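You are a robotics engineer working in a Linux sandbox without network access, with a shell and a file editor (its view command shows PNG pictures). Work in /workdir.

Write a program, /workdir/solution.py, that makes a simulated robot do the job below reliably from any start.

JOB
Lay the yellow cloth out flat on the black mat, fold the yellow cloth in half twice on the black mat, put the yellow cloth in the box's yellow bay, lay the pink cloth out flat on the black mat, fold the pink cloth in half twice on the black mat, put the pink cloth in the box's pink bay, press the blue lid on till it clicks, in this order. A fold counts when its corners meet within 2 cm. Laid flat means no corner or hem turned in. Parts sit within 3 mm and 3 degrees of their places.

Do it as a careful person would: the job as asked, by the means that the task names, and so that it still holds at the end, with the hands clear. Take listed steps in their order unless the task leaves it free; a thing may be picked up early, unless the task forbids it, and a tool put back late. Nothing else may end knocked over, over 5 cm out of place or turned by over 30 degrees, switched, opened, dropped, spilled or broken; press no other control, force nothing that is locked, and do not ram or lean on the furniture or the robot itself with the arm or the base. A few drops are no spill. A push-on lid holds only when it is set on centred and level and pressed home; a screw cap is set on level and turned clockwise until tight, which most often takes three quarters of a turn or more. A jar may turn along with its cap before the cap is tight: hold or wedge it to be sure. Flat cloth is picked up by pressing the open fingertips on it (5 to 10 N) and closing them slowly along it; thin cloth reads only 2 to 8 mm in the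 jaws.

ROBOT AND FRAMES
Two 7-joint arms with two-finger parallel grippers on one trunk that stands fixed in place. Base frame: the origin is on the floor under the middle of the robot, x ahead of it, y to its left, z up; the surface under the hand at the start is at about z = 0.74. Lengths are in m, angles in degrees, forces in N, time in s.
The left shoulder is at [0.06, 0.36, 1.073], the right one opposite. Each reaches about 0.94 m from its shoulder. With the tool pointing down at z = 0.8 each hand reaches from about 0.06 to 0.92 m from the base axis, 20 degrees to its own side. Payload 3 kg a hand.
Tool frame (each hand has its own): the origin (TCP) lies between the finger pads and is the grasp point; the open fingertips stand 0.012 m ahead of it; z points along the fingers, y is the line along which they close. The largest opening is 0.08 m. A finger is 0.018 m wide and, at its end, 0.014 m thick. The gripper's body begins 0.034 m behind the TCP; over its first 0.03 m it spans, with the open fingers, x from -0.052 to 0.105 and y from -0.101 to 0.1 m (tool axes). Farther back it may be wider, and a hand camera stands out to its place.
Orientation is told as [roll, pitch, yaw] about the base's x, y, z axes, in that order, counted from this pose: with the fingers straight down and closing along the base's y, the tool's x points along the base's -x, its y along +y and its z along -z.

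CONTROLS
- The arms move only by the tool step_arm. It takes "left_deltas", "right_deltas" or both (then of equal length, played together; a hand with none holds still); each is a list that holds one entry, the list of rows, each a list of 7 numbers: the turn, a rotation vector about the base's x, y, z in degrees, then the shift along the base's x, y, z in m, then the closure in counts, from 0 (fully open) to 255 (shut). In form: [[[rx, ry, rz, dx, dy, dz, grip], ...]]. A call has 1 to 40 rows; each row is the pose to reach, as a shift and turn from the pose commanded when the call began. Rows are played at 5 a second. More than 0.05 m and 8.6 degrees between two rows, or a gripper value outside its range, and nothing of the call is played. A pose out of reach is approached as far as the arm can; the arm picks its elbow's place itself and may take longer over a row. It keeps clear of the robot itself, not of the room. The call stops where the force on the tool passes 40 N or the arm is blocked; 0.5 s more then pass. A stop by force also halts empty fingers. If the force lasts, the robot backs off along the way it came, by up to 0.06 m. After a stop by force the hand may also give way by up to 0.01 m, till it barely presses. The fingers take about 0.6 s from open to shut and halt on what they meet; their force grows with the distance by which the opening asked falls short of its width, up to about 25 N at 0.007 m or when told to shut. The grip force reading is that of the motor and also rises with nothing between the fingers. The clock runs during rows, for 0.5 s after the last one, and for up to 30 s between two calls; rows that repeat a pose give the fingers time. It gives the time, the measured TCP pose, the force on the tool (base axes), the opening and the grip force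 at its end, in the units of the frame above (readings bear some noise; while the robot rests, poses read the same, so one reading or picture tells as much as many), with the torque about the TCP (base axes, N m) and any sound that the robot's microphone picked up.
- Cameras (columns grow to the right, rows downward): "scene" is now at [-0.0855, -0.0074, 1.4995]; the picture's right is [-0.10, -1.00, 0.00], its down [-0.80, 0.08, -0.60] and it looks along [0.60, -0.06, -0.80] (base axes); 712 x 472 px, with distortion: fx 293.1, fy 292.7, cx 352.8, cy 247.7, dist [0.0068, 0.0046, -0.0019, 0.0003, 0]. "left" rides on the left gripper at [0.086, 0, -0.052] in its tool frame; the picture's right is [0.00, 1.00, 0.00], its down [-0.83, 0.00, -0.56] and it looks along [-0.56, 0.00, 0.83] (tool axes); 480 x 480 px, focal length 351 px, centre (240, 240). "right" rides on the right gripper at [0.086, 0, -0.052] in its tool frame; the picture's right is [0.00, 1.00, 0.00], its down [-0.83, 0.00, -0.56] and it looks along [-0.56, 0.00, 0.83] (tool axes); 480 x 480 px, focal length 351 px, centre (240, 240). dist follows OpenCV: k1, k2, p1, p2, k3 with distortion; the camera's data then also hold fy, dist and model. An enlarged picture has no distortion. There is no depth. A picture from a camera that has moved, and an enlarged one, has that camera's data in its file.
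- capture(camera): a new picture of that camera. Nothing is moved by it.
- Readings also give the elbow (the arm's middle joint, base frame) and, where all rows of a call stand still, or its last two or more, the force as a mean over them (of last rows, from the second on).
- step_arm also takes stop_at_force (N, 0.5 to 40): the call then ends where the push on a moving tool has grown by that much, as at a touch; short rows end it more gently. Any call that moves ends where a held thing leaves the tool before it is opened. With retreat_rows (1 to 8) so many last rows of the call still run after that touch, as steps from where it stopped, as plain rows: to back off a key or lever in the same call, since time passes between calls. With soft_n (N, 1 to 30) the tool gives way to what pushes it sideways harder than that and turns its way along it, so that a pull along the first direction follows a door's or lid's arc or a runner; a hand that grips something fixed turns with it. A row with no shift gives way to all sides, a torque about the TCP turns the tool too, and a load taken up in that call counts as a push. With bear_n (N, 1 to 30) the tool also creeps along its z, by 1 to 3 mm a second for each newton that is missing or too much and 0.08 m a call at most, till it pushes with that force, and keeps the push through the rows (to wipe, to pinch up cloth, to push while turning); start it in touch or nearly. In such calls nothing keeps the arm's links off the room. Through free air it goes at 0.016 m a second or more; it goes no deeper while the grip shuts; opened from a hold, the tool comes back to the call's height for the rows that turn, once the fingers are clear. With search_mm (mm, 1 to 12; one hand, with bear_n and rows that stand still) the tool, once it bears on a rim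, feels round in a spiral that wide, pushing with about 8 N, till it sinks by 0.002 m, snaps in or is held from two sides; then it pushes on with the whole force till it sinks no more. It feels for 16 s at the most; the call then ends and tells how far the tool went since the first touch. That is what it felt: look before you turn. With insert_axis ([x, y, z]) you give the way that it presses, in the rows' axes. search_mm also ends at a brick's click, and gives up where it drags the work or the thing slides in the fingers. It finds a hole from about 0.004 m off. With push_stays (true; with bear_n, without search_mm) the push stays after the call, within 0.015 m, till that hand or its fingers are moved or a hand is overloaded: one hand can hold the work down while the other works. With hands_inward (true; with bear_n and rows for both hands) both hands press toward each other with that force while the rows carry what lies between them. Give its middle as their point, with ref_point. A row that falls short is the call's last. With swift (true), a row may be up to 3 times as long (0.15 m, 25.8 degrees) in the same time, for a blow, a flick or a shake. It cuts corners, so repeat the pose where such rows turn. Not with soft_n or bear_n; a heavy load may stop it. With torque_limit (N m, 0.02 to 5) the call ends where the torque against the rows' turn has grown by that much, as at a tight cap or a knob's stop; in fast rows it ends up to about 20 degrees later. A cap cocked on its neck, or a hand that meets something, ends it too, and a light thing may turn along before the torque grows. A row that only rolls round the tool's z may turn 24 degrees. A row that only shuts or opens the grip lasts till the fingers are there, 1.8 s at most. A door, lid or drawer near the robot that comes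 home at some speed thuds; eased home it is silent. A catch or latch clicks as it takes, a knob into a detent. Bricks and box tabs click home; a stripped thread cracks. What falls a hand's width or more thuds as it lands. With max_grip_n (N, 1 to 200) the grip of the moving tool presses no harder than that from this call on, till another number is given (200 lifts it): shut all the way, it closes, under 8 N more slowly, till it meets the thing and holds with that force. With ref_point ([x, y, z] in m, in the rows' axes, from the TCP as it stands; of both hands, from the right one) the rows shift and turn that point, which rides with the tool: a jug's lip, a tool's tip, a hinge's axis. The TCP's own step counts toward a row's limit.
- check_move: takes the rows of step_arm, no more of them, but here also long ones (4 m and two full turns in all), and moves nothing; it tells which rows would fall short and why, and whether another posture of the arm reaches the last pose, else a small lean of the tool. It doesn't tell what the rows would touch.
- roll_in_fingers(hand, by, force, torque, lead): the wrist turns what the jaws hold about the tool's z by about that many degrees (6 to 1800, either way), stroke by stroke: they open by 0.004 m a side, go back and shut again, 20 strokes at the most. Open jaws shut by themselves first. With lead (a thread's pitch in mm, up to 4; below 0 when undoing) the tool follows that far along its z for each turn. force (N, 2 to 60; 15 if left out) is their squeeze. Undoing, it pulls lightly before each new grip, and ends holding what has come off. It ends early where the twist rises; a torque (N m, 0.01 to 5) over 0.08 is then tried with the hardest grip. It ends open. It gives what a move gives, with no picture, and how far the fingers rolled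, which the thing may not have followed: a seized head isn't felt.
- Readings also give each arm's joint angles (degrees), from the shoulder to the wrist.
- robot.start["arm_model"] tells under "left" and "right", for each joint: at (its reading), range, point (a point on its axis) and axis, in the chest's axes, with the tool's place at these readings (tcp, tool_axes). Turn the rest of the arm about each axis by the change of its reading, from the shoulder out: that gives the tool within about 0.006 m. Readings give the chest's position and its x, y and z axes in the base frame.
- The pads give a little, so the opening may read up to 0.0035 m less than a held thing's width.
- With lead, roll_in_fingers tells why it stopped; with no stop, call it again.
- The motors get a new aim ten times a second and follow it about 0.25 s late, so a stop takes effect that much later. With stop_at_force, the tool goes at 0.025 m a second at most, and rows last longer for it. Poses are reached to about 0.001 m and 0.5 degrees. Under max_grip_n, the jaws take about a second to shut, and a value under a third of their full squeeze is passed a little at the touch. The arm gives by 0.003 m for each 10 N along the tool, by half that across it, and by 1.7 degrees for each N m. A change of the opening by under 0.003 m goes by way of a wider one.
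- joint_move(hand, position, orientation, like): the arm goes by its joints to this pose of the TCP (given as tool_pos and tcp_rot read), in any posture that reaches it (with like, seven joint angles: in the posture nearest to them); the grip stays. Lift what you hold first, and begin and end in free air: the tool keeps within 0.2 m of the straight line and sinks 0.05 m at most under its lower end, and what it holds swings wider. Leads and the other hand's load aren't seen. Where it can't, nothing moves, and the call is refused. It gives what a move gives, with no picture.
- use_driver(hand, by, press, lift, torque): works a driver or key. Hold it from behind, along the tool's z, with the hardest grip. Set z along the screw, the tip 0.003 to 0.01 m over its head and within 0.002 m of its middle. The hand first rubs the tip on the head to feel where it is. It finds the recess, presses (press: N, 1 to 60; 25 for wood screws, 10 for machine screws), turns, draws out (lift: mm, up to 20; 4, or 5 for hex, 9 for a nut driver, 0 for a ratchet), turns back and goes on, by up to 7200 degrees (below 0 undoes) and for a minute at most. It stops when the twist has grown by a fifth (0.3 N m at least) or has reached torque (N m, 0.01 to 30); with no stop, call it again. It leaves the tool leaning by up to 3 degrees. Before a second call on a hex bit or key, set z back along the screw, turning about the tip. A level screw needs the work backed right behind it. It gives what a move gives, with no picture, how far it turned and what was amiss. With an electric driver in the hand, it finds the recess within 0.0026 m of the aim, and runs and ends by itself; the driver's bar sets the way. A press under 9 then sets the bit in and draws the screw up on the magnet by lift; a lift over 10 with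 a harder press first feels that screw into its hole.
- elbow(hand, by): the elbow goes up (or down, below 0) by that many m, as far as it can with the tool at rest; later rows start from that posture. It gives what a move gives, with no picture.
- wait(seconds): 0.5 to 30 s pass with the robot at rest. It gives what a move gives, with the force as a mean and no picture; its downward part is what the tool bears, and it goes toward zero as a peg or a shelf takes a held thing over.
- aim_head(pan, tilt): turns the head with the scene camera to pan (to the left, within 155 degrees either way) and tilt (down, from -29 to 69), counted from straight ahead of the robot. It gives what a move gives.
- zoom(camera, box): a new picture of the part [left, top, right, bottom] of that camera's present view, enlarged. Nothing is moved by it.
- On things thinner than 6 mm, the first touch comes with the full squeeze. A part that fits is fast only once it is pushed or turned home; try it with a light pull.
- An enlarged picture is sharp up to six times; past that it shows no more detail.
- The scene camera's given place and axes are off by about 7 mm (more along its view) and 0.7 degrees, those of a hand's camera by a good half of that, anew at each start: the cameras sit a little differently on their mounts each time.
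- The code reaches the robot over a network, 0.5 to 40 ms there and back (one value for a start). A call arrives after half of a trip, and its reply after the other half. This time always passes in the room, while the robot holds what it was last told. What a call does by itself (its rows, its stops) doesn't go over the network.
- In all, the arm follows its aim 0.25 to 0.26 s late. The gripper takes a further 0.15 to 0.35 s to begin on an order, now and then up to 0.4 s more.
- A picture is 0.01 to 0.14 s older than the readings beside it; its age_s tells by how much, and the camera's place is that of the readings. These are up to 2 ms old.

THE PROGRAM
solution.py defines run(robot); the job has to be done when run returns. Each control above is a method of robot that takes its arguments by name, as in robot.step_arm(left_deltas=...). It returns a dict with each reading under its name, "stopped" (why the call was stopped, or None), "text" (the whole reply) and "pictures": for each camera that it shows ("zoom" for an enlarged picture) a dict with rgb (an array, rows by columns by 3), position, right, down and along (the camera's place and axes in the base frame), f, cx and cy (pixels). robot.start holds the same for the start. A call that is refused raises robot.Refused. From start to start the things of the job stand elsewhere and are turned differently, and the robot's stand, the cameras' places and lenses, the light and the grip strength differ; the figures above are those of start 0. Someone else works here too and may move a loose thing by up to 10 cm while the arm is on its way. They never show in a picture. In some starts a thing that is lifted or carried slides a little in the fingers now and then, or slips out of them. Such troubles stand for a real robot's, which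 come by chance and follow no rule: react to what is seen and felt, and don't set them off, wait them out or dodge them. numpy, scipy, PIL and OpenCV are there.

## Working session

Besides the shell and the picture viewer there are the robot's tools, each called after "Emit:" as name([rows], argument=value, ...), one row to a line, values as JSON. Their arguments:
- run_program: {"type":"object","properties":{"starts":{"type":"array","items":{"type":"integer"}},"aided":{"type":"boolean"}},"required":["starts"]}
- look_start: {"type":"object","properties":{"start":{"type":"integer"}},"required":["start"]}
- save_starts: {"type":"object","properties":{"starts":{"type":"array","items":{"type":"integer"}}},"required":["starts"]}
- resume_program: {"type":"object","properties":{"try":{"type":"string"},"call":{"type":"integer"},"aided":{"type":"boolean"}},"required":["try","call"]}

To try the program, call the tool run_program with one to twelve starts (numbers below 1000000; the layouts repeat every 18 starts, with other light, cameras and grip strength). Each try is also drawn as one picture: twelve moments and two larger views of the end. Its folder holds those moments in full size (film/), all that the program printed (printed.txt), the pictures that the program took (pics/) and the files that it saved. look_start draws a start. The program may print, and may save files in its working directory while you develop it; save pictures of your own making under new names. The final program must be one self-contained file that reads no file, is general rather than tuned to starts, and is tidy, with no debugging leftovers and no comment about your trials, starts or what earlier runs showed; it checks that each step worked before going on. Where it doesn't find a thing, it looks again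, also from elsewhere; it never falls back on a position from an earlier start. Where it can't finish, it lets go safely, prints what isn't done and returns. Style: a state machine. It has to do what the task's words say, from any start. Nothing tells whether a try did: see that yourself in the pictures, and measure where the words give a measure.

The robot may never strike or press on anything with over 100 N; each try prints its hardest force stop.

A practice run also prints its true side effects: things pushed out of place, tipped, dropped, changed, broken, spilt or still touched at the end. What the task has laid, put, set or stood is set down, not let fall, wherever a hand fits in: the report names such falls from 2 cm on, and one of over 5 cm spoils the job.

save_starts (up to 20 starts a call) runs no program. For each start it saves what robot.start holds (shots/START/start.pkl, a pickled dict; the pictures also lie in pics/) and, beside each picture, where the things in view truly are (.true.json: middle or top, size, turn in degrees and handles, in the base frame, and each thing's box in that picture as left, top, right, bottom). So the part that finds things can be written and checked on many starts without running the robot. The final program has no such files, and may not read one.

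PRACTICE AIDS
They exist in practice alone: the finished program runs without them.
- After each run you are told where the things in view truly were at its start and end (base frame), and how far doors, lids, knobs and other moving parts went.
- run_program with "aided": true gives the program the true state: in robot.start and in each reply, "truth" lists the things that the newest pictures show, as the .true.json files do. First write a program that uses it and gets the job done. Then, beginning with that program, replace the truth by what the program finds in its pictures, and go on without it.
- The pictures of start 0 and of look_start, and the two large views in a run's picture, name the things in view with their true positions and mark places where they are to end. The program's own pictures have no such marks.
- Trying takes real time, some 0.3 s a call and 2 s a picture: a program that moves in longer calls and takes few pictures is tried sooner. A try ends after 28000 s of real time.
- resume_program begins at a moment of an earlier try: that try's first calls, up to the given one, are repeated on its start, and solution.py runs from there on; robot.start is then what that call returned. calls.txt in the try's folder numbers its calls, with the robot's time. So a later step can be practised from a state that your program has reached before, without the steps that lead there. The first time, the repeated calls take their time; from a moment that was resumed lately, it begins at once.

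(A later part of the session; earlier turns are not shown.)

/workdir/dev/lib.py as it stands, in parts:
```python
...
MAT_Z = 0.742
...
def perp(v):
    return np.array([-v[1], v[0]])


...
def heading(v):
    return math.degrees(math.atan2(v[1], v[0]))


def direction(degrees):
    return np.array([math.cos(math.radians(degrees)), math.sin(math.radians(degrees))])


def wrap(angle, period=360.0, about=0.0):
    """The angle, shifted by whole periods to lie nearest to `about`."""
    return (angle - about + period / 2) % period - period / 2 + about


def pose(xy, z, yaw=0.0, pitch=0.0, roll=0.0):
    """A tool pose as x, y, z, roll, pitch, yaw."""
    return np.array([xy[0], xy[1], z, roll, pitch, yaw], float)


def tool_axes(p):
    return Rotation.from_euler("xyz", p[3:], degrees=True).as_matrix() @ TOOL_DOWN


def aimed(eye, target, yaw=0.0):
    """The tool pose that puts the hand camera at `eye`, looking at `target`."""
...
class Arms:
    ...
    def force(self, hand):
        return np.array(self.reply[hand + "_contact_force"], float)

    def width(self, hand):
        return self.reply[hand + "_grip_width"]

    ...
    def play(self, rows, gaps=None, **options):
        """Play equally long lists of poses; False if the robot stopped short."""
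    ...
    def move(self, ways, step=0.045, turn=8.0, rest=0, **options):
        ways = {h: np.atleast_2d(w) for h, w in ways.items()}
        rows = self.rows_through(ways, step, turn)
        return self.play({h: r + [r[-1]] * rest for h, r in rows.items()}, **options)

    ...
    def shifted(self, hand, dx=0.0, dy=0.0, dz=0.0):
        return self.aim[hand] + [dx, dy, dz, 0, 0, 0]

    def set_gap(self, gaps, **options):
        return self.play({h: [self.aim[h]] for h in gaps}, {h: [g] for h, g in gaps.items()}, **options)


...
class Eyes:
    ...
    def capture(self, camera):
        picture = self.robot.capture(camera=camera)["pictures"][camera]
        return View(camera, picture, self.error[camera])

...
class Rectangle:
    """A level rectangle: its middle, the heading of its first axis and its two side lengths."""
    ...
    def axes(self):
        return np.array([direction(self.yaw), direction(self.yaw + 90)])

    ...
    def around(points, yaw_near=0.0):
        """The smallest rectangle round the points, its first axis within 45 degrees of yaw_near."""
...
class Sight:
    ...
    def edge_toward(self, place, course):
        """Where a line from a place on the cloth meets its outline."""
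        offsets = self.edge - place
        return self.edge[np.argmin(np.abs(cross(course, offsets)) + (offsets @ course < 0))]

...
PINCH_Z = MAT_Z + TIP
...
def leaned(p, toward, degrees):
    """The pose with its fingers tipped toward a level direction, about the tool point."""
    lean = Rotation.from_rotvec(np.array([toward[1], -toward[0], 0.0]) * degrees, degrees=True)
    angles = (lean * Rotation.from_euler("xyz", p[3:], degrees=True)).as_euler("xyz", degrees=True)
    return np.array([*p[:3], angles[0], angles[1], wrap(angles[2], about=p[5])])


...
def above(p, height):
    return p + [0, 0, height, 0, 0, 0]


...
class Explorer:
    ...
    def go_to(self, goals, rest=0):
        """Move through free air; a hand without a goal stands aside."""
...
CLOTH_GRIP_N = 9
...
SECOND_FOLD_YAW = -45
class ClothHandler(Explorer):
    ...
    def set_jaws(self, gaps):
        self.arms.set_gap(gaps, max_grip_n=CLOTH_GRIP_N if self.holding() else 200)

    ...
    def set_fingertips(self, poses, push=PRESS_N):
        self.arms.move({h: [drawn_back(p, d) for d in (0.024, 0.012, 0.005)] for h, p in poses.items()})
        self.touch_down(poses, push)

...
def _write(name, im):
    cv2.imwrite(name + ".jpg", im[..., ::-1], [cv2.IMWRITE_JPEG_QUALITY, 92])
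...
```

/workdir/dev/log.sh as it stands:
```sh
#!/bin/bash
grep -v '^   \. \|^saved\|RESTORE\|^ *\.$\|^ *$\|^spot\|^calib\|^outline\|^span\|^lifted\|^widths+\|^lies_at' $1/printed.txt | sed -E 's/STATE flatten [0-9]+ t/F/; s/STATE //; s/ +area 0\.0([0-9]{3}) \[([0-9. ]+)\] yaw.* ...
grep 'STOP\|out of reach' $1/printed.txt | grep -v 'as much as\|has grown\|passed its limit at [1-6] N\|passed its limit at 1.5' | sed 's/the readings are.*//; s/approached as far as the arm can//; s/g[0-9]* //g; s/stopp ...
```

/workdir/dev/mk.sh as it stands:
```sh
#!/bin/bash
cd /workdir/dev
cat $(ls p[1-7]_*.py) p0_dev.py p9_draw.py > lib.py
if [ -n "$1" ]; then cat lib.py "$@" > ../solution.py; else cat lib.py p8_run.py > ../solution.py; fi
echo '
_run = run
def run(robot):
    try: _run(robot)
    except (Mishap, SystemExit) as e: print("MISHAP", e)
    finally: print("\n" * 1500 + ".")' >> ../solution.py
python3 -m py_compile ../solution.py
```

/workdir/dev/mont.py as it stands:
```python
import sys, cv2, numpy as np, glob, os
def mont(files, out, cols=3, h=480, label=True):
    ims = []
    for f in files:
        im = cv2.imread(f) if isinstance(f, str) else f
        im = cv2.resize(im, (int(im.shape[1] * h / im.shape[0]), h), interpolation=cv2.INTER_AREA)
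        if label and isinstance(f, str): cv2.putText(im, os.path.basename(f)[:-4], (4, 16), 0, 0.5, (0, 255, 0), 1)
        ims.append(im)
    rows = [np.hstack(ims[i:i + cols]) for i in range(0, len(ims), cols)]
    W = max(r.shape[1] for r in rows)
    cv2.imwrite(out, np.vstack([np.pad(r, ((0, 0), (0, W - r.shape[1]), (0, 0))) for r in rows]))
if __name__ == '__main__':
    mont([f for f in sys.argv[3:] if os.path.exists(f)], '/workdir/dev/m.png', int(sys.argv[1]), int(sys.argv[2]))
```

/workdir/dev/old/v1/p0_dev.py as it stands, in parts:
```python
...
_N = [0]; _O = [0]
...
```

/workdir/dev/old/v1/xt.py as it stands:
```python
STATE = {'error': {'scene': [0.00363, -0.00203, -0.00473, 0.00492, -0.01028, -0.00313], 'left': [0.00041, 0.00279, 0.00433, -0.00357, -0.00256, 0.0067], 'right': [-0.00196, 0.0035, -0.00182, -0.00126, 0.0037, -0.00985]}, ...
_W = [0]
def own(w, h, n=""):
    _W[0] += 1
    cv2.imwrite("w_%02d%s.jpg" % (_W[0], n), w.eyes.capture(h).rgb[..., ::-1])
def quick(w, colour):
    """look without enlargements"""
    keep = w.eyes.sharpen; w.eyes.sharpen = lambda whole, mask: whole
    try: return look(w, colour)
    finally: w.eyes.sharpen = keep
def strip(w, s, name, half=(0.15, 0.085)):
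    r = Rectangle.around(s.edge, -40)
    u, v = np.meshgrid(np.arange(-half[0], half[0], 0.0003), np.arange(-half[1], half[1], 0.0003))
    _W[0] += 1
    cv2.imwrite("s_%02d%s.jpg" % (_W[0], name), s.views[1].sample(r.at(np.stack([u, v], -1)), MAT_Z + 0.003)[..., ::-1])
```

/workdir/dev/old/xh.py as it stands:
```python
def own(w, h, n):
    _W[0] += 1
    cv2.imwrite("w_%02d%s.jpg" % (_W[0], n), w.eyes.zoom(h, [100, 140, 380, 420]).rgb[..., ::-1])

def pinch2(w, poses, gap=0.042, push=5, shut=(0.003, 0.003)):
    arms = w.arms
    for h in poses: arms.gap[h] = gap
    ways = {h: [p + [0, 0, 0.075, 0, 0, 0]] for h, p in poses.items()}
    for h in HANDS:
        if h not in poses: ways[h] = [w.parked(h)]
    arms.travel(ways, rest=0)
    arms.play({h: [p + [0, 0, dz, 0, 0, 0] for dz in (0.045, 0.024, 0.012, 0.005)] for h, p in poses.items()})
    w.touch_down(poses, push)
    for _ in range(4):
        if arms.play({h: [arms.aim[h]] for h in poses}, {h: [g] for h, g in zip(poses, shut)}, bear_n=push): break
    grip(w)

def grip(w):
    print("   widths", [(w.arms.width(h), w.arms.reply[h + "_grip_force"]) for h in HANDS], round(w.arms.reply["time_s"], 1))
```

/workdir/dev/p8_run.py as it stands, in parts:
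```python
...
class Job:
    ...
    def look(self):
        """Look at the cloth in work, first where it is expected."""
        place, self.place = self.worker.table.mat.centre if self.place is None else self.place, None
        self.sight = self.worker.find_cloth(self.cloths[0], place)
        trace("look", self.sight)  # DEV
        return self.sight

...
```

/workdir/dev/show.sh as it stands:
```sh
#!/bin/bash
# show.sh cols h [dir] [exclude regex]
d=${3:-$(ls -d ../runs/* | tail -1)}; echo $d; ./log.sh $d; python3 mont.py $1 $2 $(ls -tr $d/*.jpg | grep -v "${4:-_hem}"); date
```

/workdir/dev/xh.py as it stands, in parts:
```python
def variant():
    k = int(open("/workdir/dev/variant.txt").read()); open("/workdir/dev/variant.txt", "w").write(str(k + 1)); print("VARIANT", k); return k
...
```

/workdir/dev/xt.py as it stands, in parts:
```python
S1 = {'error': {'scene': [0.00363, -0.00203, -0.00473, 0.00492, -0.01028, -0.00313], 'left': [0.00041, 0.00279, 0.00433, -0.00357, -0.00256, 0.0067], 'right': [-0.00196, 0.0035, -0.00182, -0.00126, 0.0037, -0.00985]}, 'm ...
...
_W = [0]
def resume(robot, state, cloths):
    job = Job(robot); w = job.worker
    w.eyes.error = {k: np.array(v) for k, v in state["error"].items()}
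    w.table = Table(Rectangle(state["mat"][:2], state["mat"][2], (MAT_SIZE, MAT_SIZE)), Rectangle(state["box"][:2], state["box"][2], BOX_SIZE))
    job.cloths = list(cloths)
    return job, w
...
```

Emit:
resume_program(try="056_start1", call=254)

```text
start 1: the program ran to its end; ended at 307 s after 17 calls; force stops 0; side effects: wipe pink is still touched; picture: runs/083_start1/film.png
truly, at the start (base frame, m): yellow cloth middle [0.449, 0.402, 0.761]; black mat top [0.545, 0.07, 0.742], turned -90.0 degrees; box's yellow bay top [0.467, -0.205, 0.744], turned -90.0 degrees; pink cloth middle [0.72, 0.404, 0.755]; box's pink bay top [0.642, -0.205, 0.744], turned -90.0 degrees; blue lid middle [0.555, -0.412, 0.757], turned -93.0 degrees; grey wipe box middle [0.555, -0.205, 0.76], turned -90.0 degrees; folded work t-shirt middle [0.575, 0.728, 0.769], turned -89.0 degrees; folded work t-shirt middle [0.571, 0.718, 0.749], turned -91.0 degrees
truly, at the end (base frame, m): yellow cloth middle [0.449, 0.402, 0.761]; black mat top [0.545, 0.07, 0.742], turned -90.0 degrees; box's yellow bay top [0.467, -0.205, 0.744], turned -90.0 degrees; pink cloth middle [0.537, 0.078, 0.746]; box's pink bay top [0.642, -0.205, 0.744], turned -90.0 degrees; blue lid middle [0.555, -0.412, 0.757], turned -93.0 degrees; grey wipe box middle [0.555, -0.205, 0.76], turned -90.0 degrees
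} 
   . t=301.9 r14 L [0.621, 0.174, 0.867] [0, -32, -130] F[-1, 0, -1] w0.0795 g0 e[0.29, 0.3, 1.3] R [0.634, -0.002, 0.829] [9, 0, 51] F[1, 1, -1] w0.0318 g0 e[0.28, -0.21, 1.25] {'swift': True} 
   . t=303.2 r15 L [0.62, 0.174, 0.868] [0, -32, -130] F[0, -1, 0] w0.0795 g0 e[0.29, 0.3, 1.3] R [0.634, -0.002, 0.765] [9, 0, 50] F[0, 1, 0] w0.0318 g0 e[0.3, -0.19, 1.22]  
   . t=304.3 r16 L [0.62, 0.174, 0.868] [0, -32, -130] F[-1, 1, 0] w0.0795 g0 e[0.29, 0.3, 1.3] R [0.633, -0.001, 0.759] [9, 0, 50] F[-3, -2, 4] w0.0317 g0 e[0.3, -0.19, 1.22] {'bear_n': 6} 
   . t=306.0 r21 L [0.62, 0.174, 0.868] [0, -32, -130] F[0, 0, 0] w0.0795 g0 e[0.29, 0.3, 1.3] R [0.621, 0.008, 0.757] [9, 0, 50] F[2, -2, 3] w0.0025 g2 e[0.3, -0.19, 1.22] {'bear_n': 6, 'max_grip_n': 18} 
   . t=306.9 r23 L [0.62, 0.174, 0.868] [0, -32, -130] F[0, 0, 0] w0.0795 g0 e[0.29, 0.3, 1.3] R [0.621, 0.008, 0.757] [9, 0, 50] F[2, -2, 5] w0.0001 g32 e[0.3, -0.19, 1.22]  
scooped 0.0001
MISHAP the packet's edge was missed


























































































































































































































































































































































































































































































































































































































































































































































































































































































































































































































































































































































































































































































































































































































































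

































































































.
```

Emit:
resume_program(try="056_start1", call=254)

```text
start 1: the program ran to its end; ended at 323 s after 32 calls; force stops 0; side effects: none; picture: runs/084_start1/film.png
truly, at the start (base frame, m): yellow cloth middle [0.449, 0.402, 0.761]; black mat top [0.545, 0.07, 0.742], turned -90.0 degrees; box's yellow bay top [0.467, -0.205, 0.744], turned -90.0 degrees; pink cloth middle [0.72, 0.404, 0.755]; box's pink bay top [0.642, -0.205, 0.744], turned -90.0 degrees; blue lid middle [0.555, -0.412, 0.757], turned -93.0 degrees; grey wipe box middle [0.555, -0.205, 0.76], turned -90.0 degrees; folded work t-shirt middle [0.575, 0.728, 0.769], turned -89.0 degrees; folded work t-shirt middle [0.571, 0.718, 0.749], turned -91.0 degrees
truly, at the end (base frame, m): yellow cloth middle [0.449, 0.402, 0.761]; black mat top [0.545, 0.07, 0.742], turned -90.0 degrees; box's yellow bay top [0.467, -0.205, 0.744], turned -90.0 degrees; pink cloth middle [0.513, 0.106, 0.749]; box's pink bay top [0.642, -0.205, 0.744], turned -90.0 degrees; blue lid middle [0.555, -0.412, 0.757], turned -93.0 degrees; grey wipe box middle [0.555, -0.205, 0.76], turned -90.0 degrees
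7.6 r29 L [0.626, 0.18, 0.868] [0, -32, -130] F[0, -1, 1] w0.0795 g0 e[0.29, 0.3, 1.3] R [0.622, 0.018, 0.757] [9, 0, 50] F[2, 0, 4] w0.0024 g17 e[0.3, -0.19, 1.21]  
scooped 0.0024
   . t=310.9 r43 L [0.626, 0.18, 0.868] [0, -32, -130] F[0, 0, 0] w0.0795 g0 e[0.29, 0.3, 1.3] R [0.472, 0.141, 0.772] [-20, 0, 51] F[0, 0, 0] w0.0023 g18 e[0.16, -0.09, 1.23]  
   . t=316.4 r56 L [0.626, 0.179, 0.868] [0, -32, -130] F[0, -1, 0] w0.0795 g0 e[0.29, 0.3, 1.3] R [0.472, 0.142, 0.771] [-20, 0, 51] F[0, 0, 0] w0.0145 g0 e[0.16, -0.09, 1.23]  
   . t=318.4 r59 L [0.626, 0.18, 0.867] [0, -32, -130] F[0, 1, 0] w0.0795 g0 e[0.29, 0.3, 1.3] R [0.45, 0.16, 0.852] [-20, 0, 51] F[0, 0, 0] w0.0145 g0 e[0.14, -0.12, 1.28]  
   . t=322.3 r63 L [0.566, 0.187, 1.037] [-24, 33, 0] F[1, 0, 0] w0.0795 g0 e[0.21, 0.29, 1.35] R [0.565, -0.047, 1.035] [25, 33, 0] F[-1, 0, 0] w0.0796 g0 e[0.22, -0.24, 1.33] {'swift': True} 
saved 02_sight real 68
   area 0.0216 [0.1974 0.157 ] yaw -39 fill 0.698 at [0.525 0.107]


























































































































































































































































































































































































































































































































































































































































































































































































































































































































































































































































































































































































































































































































































































































































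

































































































.
```

Emit:
resume_program(try="056_start1", call=254)

```text
start 1: the program ran to its end; ended at 317 s after 31 calls; force stops 0; side effects: none; picture: runs/085_start1/film.png
truly, at the start (base frame, m): yellow cloth middle [0.449, 0.402, 0.761]; black mat top [0.545, 0.07, 0.742], turned -90.0 degrees; box's yellow bay top [0.467, -0.205, 0.744], turned -90.0 degrees; pink cloth middle [0.72, 0.404, 0.755]; box's pink bay top [0.642, -0.205, 0.744], turned -90.0 degrees; blue lid middle [0.555, -0.412, 0.757], turned -93.0 degrees; grey wipe box middle [0.555, -0.205, 0.76], turned -90.0 degrees; folded work t-shirt middle [0.575, 0.728, 0.769], turned -89.0 degrees; folded work t-shirt middle [0.571, 0.718, 0.749], turned -91.0 degrees
truly, at the end (base frame, m): yellow cloth middle [0.449, 0.402, 0.761]; black mat top [0.545, 0.07, 0.742], turned -90.0 degrees; box's yellow bay top [0.467, -0.205, 0.744], turned -90.0 degrees; pink cloth middle [0.493, 0.114, 0.748]; box's pink bay top [0.642, -0.205, 0.744], turned -90.0 degrees; blue lid middle [0.555, -0.412, 0.757], turned -93.0 degrees; grey wipe box middle [0.555, -0.205, 0.76], turned -90.0 degrees
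.7 r24 L [0.62, 0.173, 0.868] [0, -32, -130] F[0, 0, 0] w0.0795 g0 e[0.29, 0.3, 1.3] R [0.605, 0.021, 0.759] [9, 0, 50] F[-2, -2, 8] w0.0053 g13 e[0.29, -0.19, 1.22]  
scooped 0.0053
   . t=309.7 r38 L [0.62, 0.174, 0.868] [0, -32, -130] F[0, -1, 0] w0.0795 g0 e[0.29, 0.3, 1.3] R [0.478, 0.125, 0.772] [-20, 0, 50] F[1, -1, 0] w0.0037 g17 e[0.17, -0.1, 1.24]  
   . t=310.8 r42 L [0.62, 0.173, 0.868] [0, -32, -130] F[0, 0, 1] w0.0795 g0 e[0.29, 0.3, 1.3] R [0.478, 0.125, 0.772] [-20, 0, 50] F[1, 0, 1] w0.0136 g0 e[0.17, -0.1, 1.24]  
   . t=312.7 r46 L [0.62, 0.174, 0.868] [0, -32, -130] F[0, 0, 0] w0.0795 g0 e[0.29, 0.3, 1.3] R [0.455, 0.143, 0.853] [-20, 0, 50] F[1, 0, 0] w0.0136 g0 e[0.14, -0.12, 1.28]  
   . t=316.7 r50 L [0.565, 0.187, 1.037] [-24, 33, 0] F[0, 0, 0] w0.0795 g0 e[0.22, 0.29, 1.35] R [0.566, -0.048, 1.036] [25, 33, 0] F[0, 0, 0] w0.0797 g0 e[0.22, -0.25, 1.33] {'swift': True} 
saved 02_sight real 55
   area 0.0146 [0.1167 0.1277] yaw -39 fill 0.981 at [0.491 0.112]


























































































































































































































































































































































































































































































































































































































































































































































































































































































































































































































































































































































































































































































































































































































































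

































































































.
```

Emit:
resume_program(try="056_start1", call=254)

```text
start 1: the program ran to its end; ended at 321 s after 32 calls; force stops 0; side effects: none; picture: runs/086_start1/film.png
truly, at the start (base frame, m): yellow cloth middle [0.449, 0.402, 0.761]; black mat top [0.545, 0.07, 0.742], turned -90.0 degrees; box's yellow bay top [0.467, -0.205, 0.744], turned -90.0 degrees; pink cloth middle [0.72, 0.404, 0.755]; box's pink bay top [0.642, -0.205, 0.744], turned -90.0 degrees; blue lid middle [0.555, -0.412, 0.757], turned -93.0 degrees; grey wipe box middle [0.555, -0.205, 0.76], turned -90.0 degrees; folded work t-shirt middle [0.575, 0.728, 0.769], turned -89.0 degrees; folded work t-shirt middle [0.571, 0.718, 0.749], turned -91.0 degrees
truly, at the end (base frame, m): yellow cloth middle [0.449, 0.402, 0.761]; black mat top [0.545, 0.07, 0.742], turned -90.0 degrees; box's yellow bay top [0.467, -0.205, 0.744], turned -90.0 degrees; pink cloth middle [0.508, 0.111, 0.75]; box's pink bay top [0.642, -0.205, 0.744], turned -90.0 degrees; blue lid middle [0.555, -0.412, 0.757], turned -93.0 degrees; grey wipe box middle [0.555, -0.205, 0.76], turned -90.0 degrees
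 t=306.5 r25 L [0.62, 0.174, 0.868] [0, -32, -130] F[0, 0, 0] w0.0795 g0 e[0.29, 0.3, 1.3] R [0.615, 0.016, 0.76] [9, 0, 50] F[0, 4, 5] w0.0023 g41 e[0.3, -0.19, 1.22]  
scooped 0.0023
   . t=309.4 r38 L [0.62, 0.174, 0.868] [0, -32, -130] F[0, 0, 0] w0.0795 g0 e[0.29, 0.3, 1.3] R [0.472, 0.13, 0.772] [-20, 0, 50] F[0, 0, 0] w0.0025 g17 e[0.16, -0.09, 1.24]  
   . t=315.0 r52 L [0.62, 0.174, 0.868] [0, -32, -130] F[0, 1, 0] w0.0795 g0 e[0.29, 0.3, 1.3] R [0.471, 0.13, 0.772] [-20, 0, 50] F[0, 0, 0] w0.0146 g0 e[0.16, -0.09, 1.24]  
   . t=316.9 r56 L [0.62, 0.174, 0.868] [0, -32, -130] F[1, 1, 0] w0.0795 g0 e[0.29, 0.3, 1.3] R [0.449, 0.148, 0.853] [-20, 0, 51] F[0, 0, 0] w0.0146 g0 e[0.13, -0.12, 1.28]  
   . t=320.8 r60 L [0.566, 0.188, 1.038] [-24, 33, 0] F[0, 1, 0] w0.0795 g0 e[0.22, 0.29, 1.35] R [0.566, -0.049, 1.035] [25, 33, 0] F[1, 0, 0] w0.0795 g0 e[0.22, -0.24, 1.33] {'swift': True} 
saved 02_sight real 65
   area 0.0197 [0.209  0.1407] yaw -30 fill 0.670 at [0.516 0.101]


























































































































































































































































































































































































































































































































































































































































































































































































































































































































































































































































































































































































































































































































































































































































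

































































































.
```

Emit:
resume_program(try="056_start1", call=254)

```text
start 1: the program ran to its end; ended at 318 s after 32 calls; force stops 0; side effects: none; picture: runs/087_start1/film.png
truly, at the start (base frame, m): yellow cloth middle [0.449, 0.402, 0.761]; black mat top [0.545, 0.07, 0.742], turned -90.0 degrees; box's yellow bay top [0.467, -0.205, 0.744], turned -90.0 degrees; pink cloth middle [0.72, 0.404, 0.755]; box's pink bay top [0.642, -0.205, 0.744], turned -90.0 degrees; blue lid middle [0.555, -0.412, 0.757], turned -93.0 degrees; grey wipe box middle [0.555, -0.205, 0.76], turned -90.0 degrees; folded work t-shirt middle [0.575, 0.728, 0.769], turned -89.0 degrees; folded work t-shirt middle [0.571, 0.718, 0.749], turned -91.0 degrees
truly, at the end (base frame, m): yellow cloth middle [0.449, 0.402, 0.761]; black mat top [0.545, 0.07, 0.742], turned -90.0 degrees; box's yellow bay top [0.467, -0.205, 0.744], turned -90.0 degrees; pink cloth middle [0.504, 0.112, 0.749]; box's pink bay top [0.642, -0.205, 0.744], turned -90.0 degrees; blue lid middle [0.555, -0.412, 0.757], turned -93.0 degrees; grey wipe box middle [0.555, -0.205, 0.76], turned -90.0 degrees
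 L [0.615, 0.167, 0.868] [0, -32, -130] F[0, 0, 0] w0.0795 g0 e[0.29, 0.3, 1.3] R [0.604, 0.013, 0.759] [9, 0, 51] F[0, 0, 5] w0.0029 g18 e[0.29, -0.19, 1.23]  
scooped 0.0029
   . t=310.3 r38 L [0.615, 0.167, 0.868] [0, -32, -130] F[-1, -1, 1] w0.0795 g0 e[0.29, 0.3, 1.3] R [0.467, 0.124, 0.772] [-20, 0, 50] F[1, 0, -1] w0.0029 g18 e[0.16, -0.1, 1.25]  
   . t=311.5 r42 L [0.615, 0.167, 0.868] [0, -32, -130] F[0, 0, 0] w0.0795 g0 e[0.29, 0.3, 1.3] R [0.467, 0.125, 0.772] [-20, 0, 50] F[-1, 0, 0] w0.0142 g0 e[0.16, -0.1, 1.25]  
   . t=313.4 r45 L [0.615, 0.167, 0.868] [0, -32, -130] F[0, 0, 0] w0.0795 g0 e[0.29, 0.3, 1.3] R [0.444, 0.143, 0.852] [-20, 0, 50] F[0, 0, -1] w0.0142 g0 e[0.14, -0.13, 1.29]  
   . t=317.3 r51 L [0.566, 0.188, 1.038] [-24, 33, 0] F[0, 1, 0] w0.0795 g0 e[0.22, 0.29, 1.35] R [0.566, -0.048, 1.035] [25, 33, 0] F[0, -1, 1] w0.0799 g0 e[0.22, -0.25, 1.33] {'swift': True} 
saved 02_sight real 56
   area 0.0177 [0.1567 0.1416] yaw -39 fill 0.796 at [0.504 0.114]


























































































































































































































































































































































































































































































































































































































































































































































































































































































































































































































































































































































































































































































































































































































































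

































































































.
```

```bash
cd /workdir/dev; rm -f m.png; F=""; for d in ../runs/08[4-7]_start1 ../runs/083_start1; do ./log.sh $d; grep '^ *area' $d/printed.txt | tail -1; F="$F $(ls -tr $d/*.jpg)"; done; python3 mont.py 5 280 $F
```

```text
VARIANT 1;{'reach': 3, 'side': 8};a319;scooped 24;a216;

   area 0.0216 [0.1974 0.157 ] yaw -39 fill 0.698 at [0.525 0.107]
VARIANT 2;{'reach': 44};a319;scooped 53;a146;

   area 0.0146 [0.1167 0.1277] yaw -39 fill 0.981 at [0.491 0.112]
VARIANT 3;{'reach': 36, 'off': 4, 'top': 35};a319;scooped 23;a197;

   area 0.0197 [0.209  0.1407] yaw -30 fill 0.670 at [0.516 0.101]
VARIANT 4;{'reach': 36, 'off': -3, 'side': -8, 'top': 75};a319;scooped 29;a177;

   area 0.0177 [0.1567 0.1416] yaw -39 fill 0.796 at [0.504 0.114]
VARIANT 0;{'reach': 25};a319;scooped 01;MISHAP the packet's edge was missed;

   area 0.0319 [0.2579 0.1261] yaw -39 fill 0.980 at [0.539 0.075]
```

View /workdir/dev/m.png

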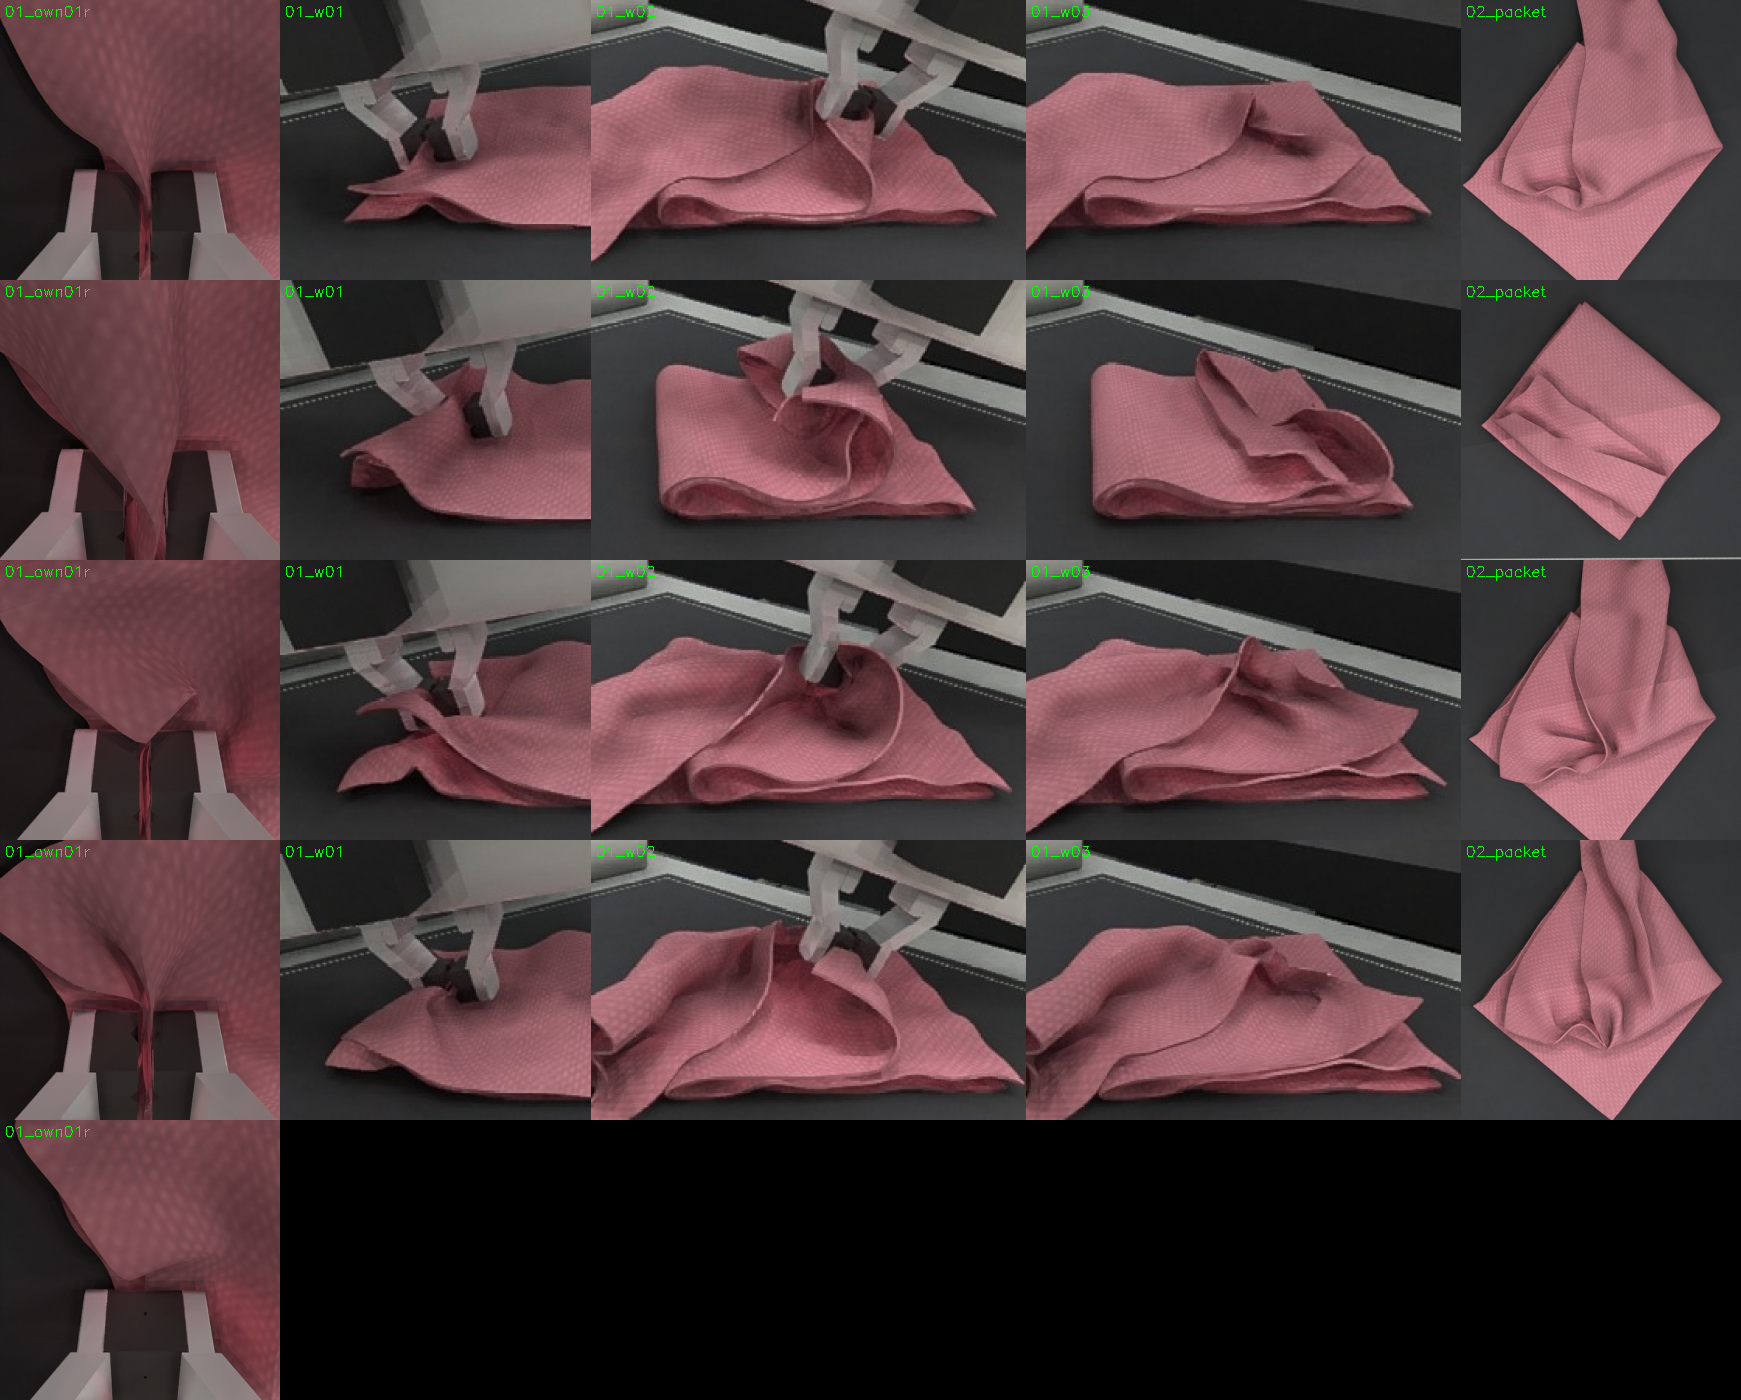

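```bash
cd /workdir/dev; for f in e33.py e36.py e37.py e40.py old/e27.py old/e25.py; do echo "== $f"; head -c 1500 $f; done
```

```text
== e33.py
def run(robot):
    job, w = resume(robot, S1, ["pink"]); arms = w.arms
    s = job.look()
    hem, spine = s.side_middles(FIRST_FOLD_YAW - 90); inward = unit(spine - hem)
    hem = w.bare_lower_hem("pink", hem, inward)
    keep = []
    for inset in (0.006, 0.010, 0.003, 0.008, 0.006):
        pair = Pair({"left": Grip(hem + inward * inset), "right": Grip(spine - inward * 0.012)}, lean=22)
        poses = pair.pinches()
        w.set_jaws({h: FOLD_GAP for h in HANDS}); w.go_to({h: above(p, 0.075) for h, p in poses.items()})
        w.set_fingertips(poses); v0 = w.eyes.zoom("left", [130, 200, 350, 420]); _write("%02d_a%d" % (len(keep) + 2, inset * 1000), v0.rgb)
        print("off", inset, (arms.measured("left") - poses["left"]).round(4))
        w.work_jaws(HANDS, 0.0); v1 = w.eyes.zoom("left", [130, 200, 350, 420]); _write("%02d_b%d" % (len(keep) + 2, inset * 1000), v1.rgb)
        print("widths", [arms.width(h) for h in HANDS], (arms.measured("left") - poses["left"]).round(4))
        keep.append(dict(v0=v0, v1=v1, hem=hem, inward=inward))
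        w.work_jaws(HANDS, FOLD_GAP)
        arms.move({h: [arms.shifted(h, dz=0.015), arms.shifted(h, dz=0.06)] for h in HANDS})
        hem = w.bare_lower_hem("pink", hem, inward)
    trace("save", "cusp", dict(keep=keep))
== e36.py
def run(robot):
    job, w = resume(robot, S1, ["pink"]); arms = w.arms
    for h in HANDS: arms.gap[h] = FOLD_GAP
    tips_pic(w)
    for g in (0.027, 0.02, 0.013, 0.007, 0.0):
        w.work_jaws(HANDS, g); tips_pic(w, "_%d" % (g * 1000)); print([arms.width(h) for h in HANDS])
    base = {h: arms.aim[h].copy() for h in HANDS}
    arms.move({h: drawn_back(base[h], 0.003) for h in HANDS}); arms.set_gap({h: FOLD_GAP for h in HANDS}); tips_pic(w, "_open")
    w.touch_down(HANDS); tips_pic(w, "_down")
    for g in (0.018, 0.0):
        w.work_jaws(HANDS, g); tips_pic(w, "_%d" % (g * 1000)); print([arms.width(h) for h in HANDS])
    arms.move({h: above(arms.aim[h], 0.025) for h in HANDS}); tips_pic(w, "_up"); print([arms.width(h) for h in HANDS])
    pair = Pair({h: Grip(arms.aim[h][:2]) for h in HANDS}, lean=22)
    half = CLOTH_SIZE / 2; yaw = SECOND_FOLD_YAW; forward = direction(yaw); centre = w.table.mat.centre + [0, 0.02]
    w.carry([pair.at(pair.centre, pair.yaw, half + 0.015)], step=0.03); own(w, "left")
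    start = centre - forward * (half / 2 + 0.05)
    w.carry(pair.swing(start, yaw, (half + 0.015,) * 2)[1:], rest=3)
    w.carry([pair.at(centre + forward * (half / 2 - 0.018), yaw, 0.02), pair.at(centre + forward * (half / 2 - 0.006), yaw, 0.008)], step=0.025)
    w.release(HANDS, 0.03)
    s = job.look(); trace("shape", "packet", s)
    r = Rectangle.around(s.edge, SECOND_FOLD_YAW)
    side_view(w, r.at([0, 0.06]), 45); side_view(w, r.at([-0.06, 0]), 135)
== e37.py
def run(robot):
    job, w = resume(robot, S1, ["pink"]); arms = w.arms
    for h in HANDS: arms.gap[h] = FOLD_GAP
    w.work_jaws(HANDS, 0.01)
    arms.move({h: drawn_back(arms.aim[h], 0.003) for h in HANDS}); arms.set_gap({h: FOLD_GAP for h in HANDS})
    w.touch_down(HANDS); tips_pic(w, "_down")
    w.work_jaws(HANDS, 0.0); tips_pic(w); print([arms.width(h) for h in HANDS])
    land(w, job)
== e40.py
def run(robot):
    job, w = resume(robot, S1, ["pink"]); arms = w.arms
    variants = [(0.034, 5, 9), (0.034, 9, 16), (0.034, 5, 200), (0.056, 5, 9)]
    n = 0
    for rnd in range(3):
        s = job.look(); left, right = s.side_middles(0); across = unit(left - right); ahead = -perp(across)
        for off in ((-0.08, 0.0, 0.08), (-0.04, 0.04), (-0.08, 0.0, 0.08))[rnd]:
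            gap, push, grip = variants[n % 4]; n += 1
            c = s.centre + ahead * off
            ends = {h: np.mean([s.edge_toward(c + ahead * d, SIDE[h] * across) for d in (-gap / 2 - 0.007, gap / 2 + 0.007)], 0) for h in HANDS}
            poses = Pair({h: Grip(ends[h] - SIDE[h] * across * 0.005) for h in HANDS}, lean=22).pinches()
            arms.set_gap({h: gap for h in HANDS}, max_grip_n=200)
            if arms.aim["left"][2] > 0.83: w.go_to({h: above(p, 0.04) for h, p in poses.items()})
            w.set_fingertips(poses, push); lv = [round(1000 * lever(w, h)) for h in HANDS]
            for _ in range(3):
                if arms.play({h: [arms.aim[h]] for h in HANDS}, {h: [0.0] for h in HANDS}, bear_n=push, max_grip_n=grip): break
            print("T", gap, push, grip, off, "lever", lv, "w", [arms.width(h) for h in HANDS])
            for _ in range(3):
                if arms.play({h: [arms.aim[h]] for h in HANDS}, {h: [gap + 0.004] for h in HANDS}, bear_n=6, max_grip_n=200): break
            arms.move({h: drawn_back(arms.aim[h], 0.03) for h in HANDS})
== old/e27.py

def run(robot):
    w = Handler(robot); restore(w, STATE); arms = w.arms
    s = quick(w, "pink")
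    stow(w, s, w.table.box.at([0.0875, 0]), 0.028, 1, [(-0.16, 0.172), (-0.08, 0.165), (-0.03, 0.12), (0.01, 0.075), (0.045, 0.035), (0.075, 0.01)])
== old/e25.py

def run(robot):
    w = Handler(robot); restore(w, STATE); arms = w.arms
    w.scene = w.eyes.capture("scene")
    s = flatten(w, "pink", None)
    fold1(w, s); s = look(w, "pink"); strip(w, s, "a")
    notch(w, s, 0.012); s = look(w, "pink"); strip(w, s, "b")
    try: fold2(w, s)
    except Mishap as e: print("MISHAP", e); w.put_down()
    s = look(w, "pink"); square(w, s, "c")
    if s.rectangle.size.max() < 0.148: stow(w, s, w.table.box.at([0.0875, 0]), unit([1, -1]))
```

```bash
cd /workdir/dev; cat >> xh.py <<'E'
def lever(w, h):
    y = tool_axes(w.arms.aim[h])[:2, 1]
    return -float(np.array(w.arms.reply[h + "_moment"])[:2] @ perp(y)) / max(w.arms.force(h)[2], 1)
def watch(w, centre, az=50, d=0.26, elev=28):
    eye = np.array([*(centre + direction(az) * d * math.cos(math.radians(elev))), MAT_Z + d * math.sin(math.radians(elev))])
    return aimed(eye, [*centre, MAT_Z + 0.02], wrap(az + 180, 360, -45))
def snap(w, n="", x=(0, 480), y=(170, 350)):
    _W[0] += 1; _write("%02d_w%02d%s" % (_N[0], _W[0], n), w.eyes.capture("left").rgb[::-1, ::-1][y[0]:y[1], x[0]:x[1]])
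def scoop2(w, point, out, yaw, reach, lean, push=6, clear=0.007, h="right"):
    arms, gap = w.arms, reach + clear
    p = leaned(pose(point + out * (clear - gap / 2), PINCH_Z + 0.002, yaw), -out, lean)
    w.set_jaws({h: gap}); w.go_to({h: above(p, 0.07)}); w.set_fingertips({h: p}, push)
    start = arms.aim[h]; print("lever %.0f z %.4f" % (1000 * lever(w, h), start[2]), arms.force(h).round(), end=" ")
    for _ in range(3):
        gaps = [g for g in np.linspace(gap, 0, 7)[1:] if g < arms.width(h) - 0.002] or [0.0]
        rows = [start + [*(-out * (gap - g) / 2), 0, 0, 0, 0] for g in gaps]
        if arms.play({h: rows}, {h: gaps}, bear_n=push, max_grip_n=2 * CLOTH_GRIP_N): break
    arms.play({h: [arms.aim[h]] * 2}); print("scooped", arms.width(h))
E
cat > e47.py <<'E'
VAR = [[(0.036, 0.007, 3.5), (0.030, 0.007, 3.5), (0.036, 0.004, 2), (0.036, 0.010, 5), (0.030, 0.005, 2), (0.033, 0.007, 3.5)]]
def run(robot):
    global parked
    job, w = resume(robot, S1, ["pink"]); k = variant(); arms = w.arms; old = parked
    for n, (reach, clear, lean) in enumerate(VAR[k]):
        s = job.look()
        r = Rectangle.around(s.edge, SECOND_FOLD_YAW); out = r.axes[0]
        c = r.centre + perp(out) * (0.0, 0.006, -0.006)[n % 3]
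        near = s.edge_toward(c, out); yaw = wrap(heading(out) + 90, 180)
        parked = lambda h: watch(w, near - out * 0.02, elev=20) if h == "left" else old(h)
        print("T", reach, clear, lean)
        scoop2(w, near, out, yaw, reach, lean, clear=clear); snap(w, x=(130, 350))
        held = arms.aim["right"]
        arms.move({"right": above(held, 0.03)}, rest=1); snap(w, x=(130, 350)); print("lifted", arms.width("right"))
        arms.move({"right": held + [*(out * reach * 0.8), 0.012, 0, 0, 0]})
        arms.set_gap({"right": 0.04}); arms.move({"right": arms.shifted("right", dz=0.06)}); snap(w, x=(130, 350))
        parked = old
E
echo 0 > variant.txt; ./mk.sh p8_run.py xt.py xh.py e47.py
```

```text
(no output)
```

Emit:
resume_program(try="056_start1", call=254)

```text
start 1: the program ran to its end; ended at 385 s after 108 calls; force stops 0; side effects: none; picture: runs/088_start1/film.png
truly, at the start (base frame, m): yellow cloth middle [0.449, 0.402, 0.761]; black mat top [0.545, 0.07, 0.742], turned -90.0 degrees; box's yellow bay top [0.467, -0.205, 0.744], turned -90.0 degrees; pink cloth middle [0.72, 0.404, 0.755]; box's pink bay top [0.642, -0.205, 0.744], turned -90.0 degrees; blue lid middle [0.555, -0.412, 0.757], turned -93.0 degrees; grey wipe box middle [0.555, -0.205, 0.76], turned -90.0 degrees; folded work t-shirt middle [0.575, 0.728, 0.769], turned -89.0 degrees; folded work t-shirt middle [0.571, 0.718, 0.749], turned -91.0 degrees
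truly, at the end (base frame, m): yellow cloth middle [0.449, 0.402, 0.761]; black mat top [0.545, 0.07, 0.742], turned -90.0 degrees; box's yellow bay top [0.467, -0.205, 0.744], turned -90.0 degrees; pink cloth middle [0.599, 0.024, 0.748]; box's pink bay top [0.642, -0.205, 0.744], turned -90.0 degrees; blue lid middle [0.555, -0.412, 0.757], turned -93.0 degrees; grey wipe box middle [0.555, -0.205, 0.76], turned -90.0 degrees
849] [0, -40, -130] F[0, 0, 0] w0.0795 g0 e[0.38, 0.33, 1.12] R [0.657, -0.027, 0.825] [5, 0, 52] F[0, 0, -1] w0.0398 g0 e[0.28, -0.19, 1.25]  
   . t=377.2 r160 L [0.566, 0.187, 1.038] [-24, 33, 0] F[0, 1, 0] w0.0795 g0 e[0.22, 0.35, 1.36] R [0.566, -0.049, 1.033] [25, 33, 0] F[0, 0, -1] w0.0797 g0 e[0.23, -0.24, 1.33] {'swift': True} 
saved 05_sight real 166
   area 0.0299 [0.2604 0.1261] yaw -40 fill 0.910 at [0.598 0.025]
T 0.03 0.005 2
   . t=380.6 r169 L [0.566, 0.187, 1.037] [-24, 33, 0] F[0, 0, 0] w0.0795 g0 e[0.22, 0.35, 1.36] R [0.566, -0.048, 1.033] [25, 33, 0] F[-1, 0, 0] w0.0350 g0 e[0.22, -0.24, 1.33] {'max_grip_n': 200} 
   . t=384.7 r172 L [0.77, 0.089, 0.854] [0, -34, -130] F[0, 1, 0] w0.0795 g0 e[0.38, 0.29, 1.05] R [0.68, -0.037, 0.824] [2, 0, 50] F[0, 0, 0] w0.0350 g0 e[0.28, -0.17, 1.23] {'swift': True}  left hand out of reach, approached as far as the arm can: row 12 (row 12: the arm is stretched; short by 0.013 m and 6.0 degrees)
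MISHAP a pose was out of reach




























































































































































































































































































































































































































































































































































































































































































































































































































































































































































































































































































































































































































































































































































































































































































































































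.
```

```bash
cd /workdir/dev; rm -f m.png; ./show.sh 6 300
```

```text
../runs/088_start1
VARIANT 0;a319;T 36 7 3.5;lever -33 z 0.7562 [-4. -1. 4.] . t=307.4 r24 L [0.714, 0.118, 0.8;scooped 38;a305;T 3 7 3.5;lever -32 z 0.7559 [-4. -2. 8.] . t=328.2 r65 L [0.728, 0.115, 0.8;scooped 48;a298;T 36 4 2;lever 1 z 0.7556 [-1. -2. 7.] . t=348.0 r104 L [0.73, 96, 0.85] [0;scooped 101;a296;T 36 1 5;lever -25 z 0.7574 [-3. -2. 7.] . t=368.4 r141 L [0.743, 89, 0.849;scooped 44;a299;T 3 5 2;MISHAP a pose was out of reach;

   . t=384.7 r172 L [0.77, 0.089, 0.854] [0, -34, -130] F[0, 1, 0] w0.0795 e[0.38, 0.29, 1.05] R [0.68, -0.037, 0.824] [2, 0, 50] F[0, 0, 0] w0.0350 e[0.28, -0.17, 1.23] {'swift': True}  left hand out of reach, : row 12 (row 12: t
MISHAP a pose was out of reach
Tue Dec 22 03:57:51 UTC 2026
```

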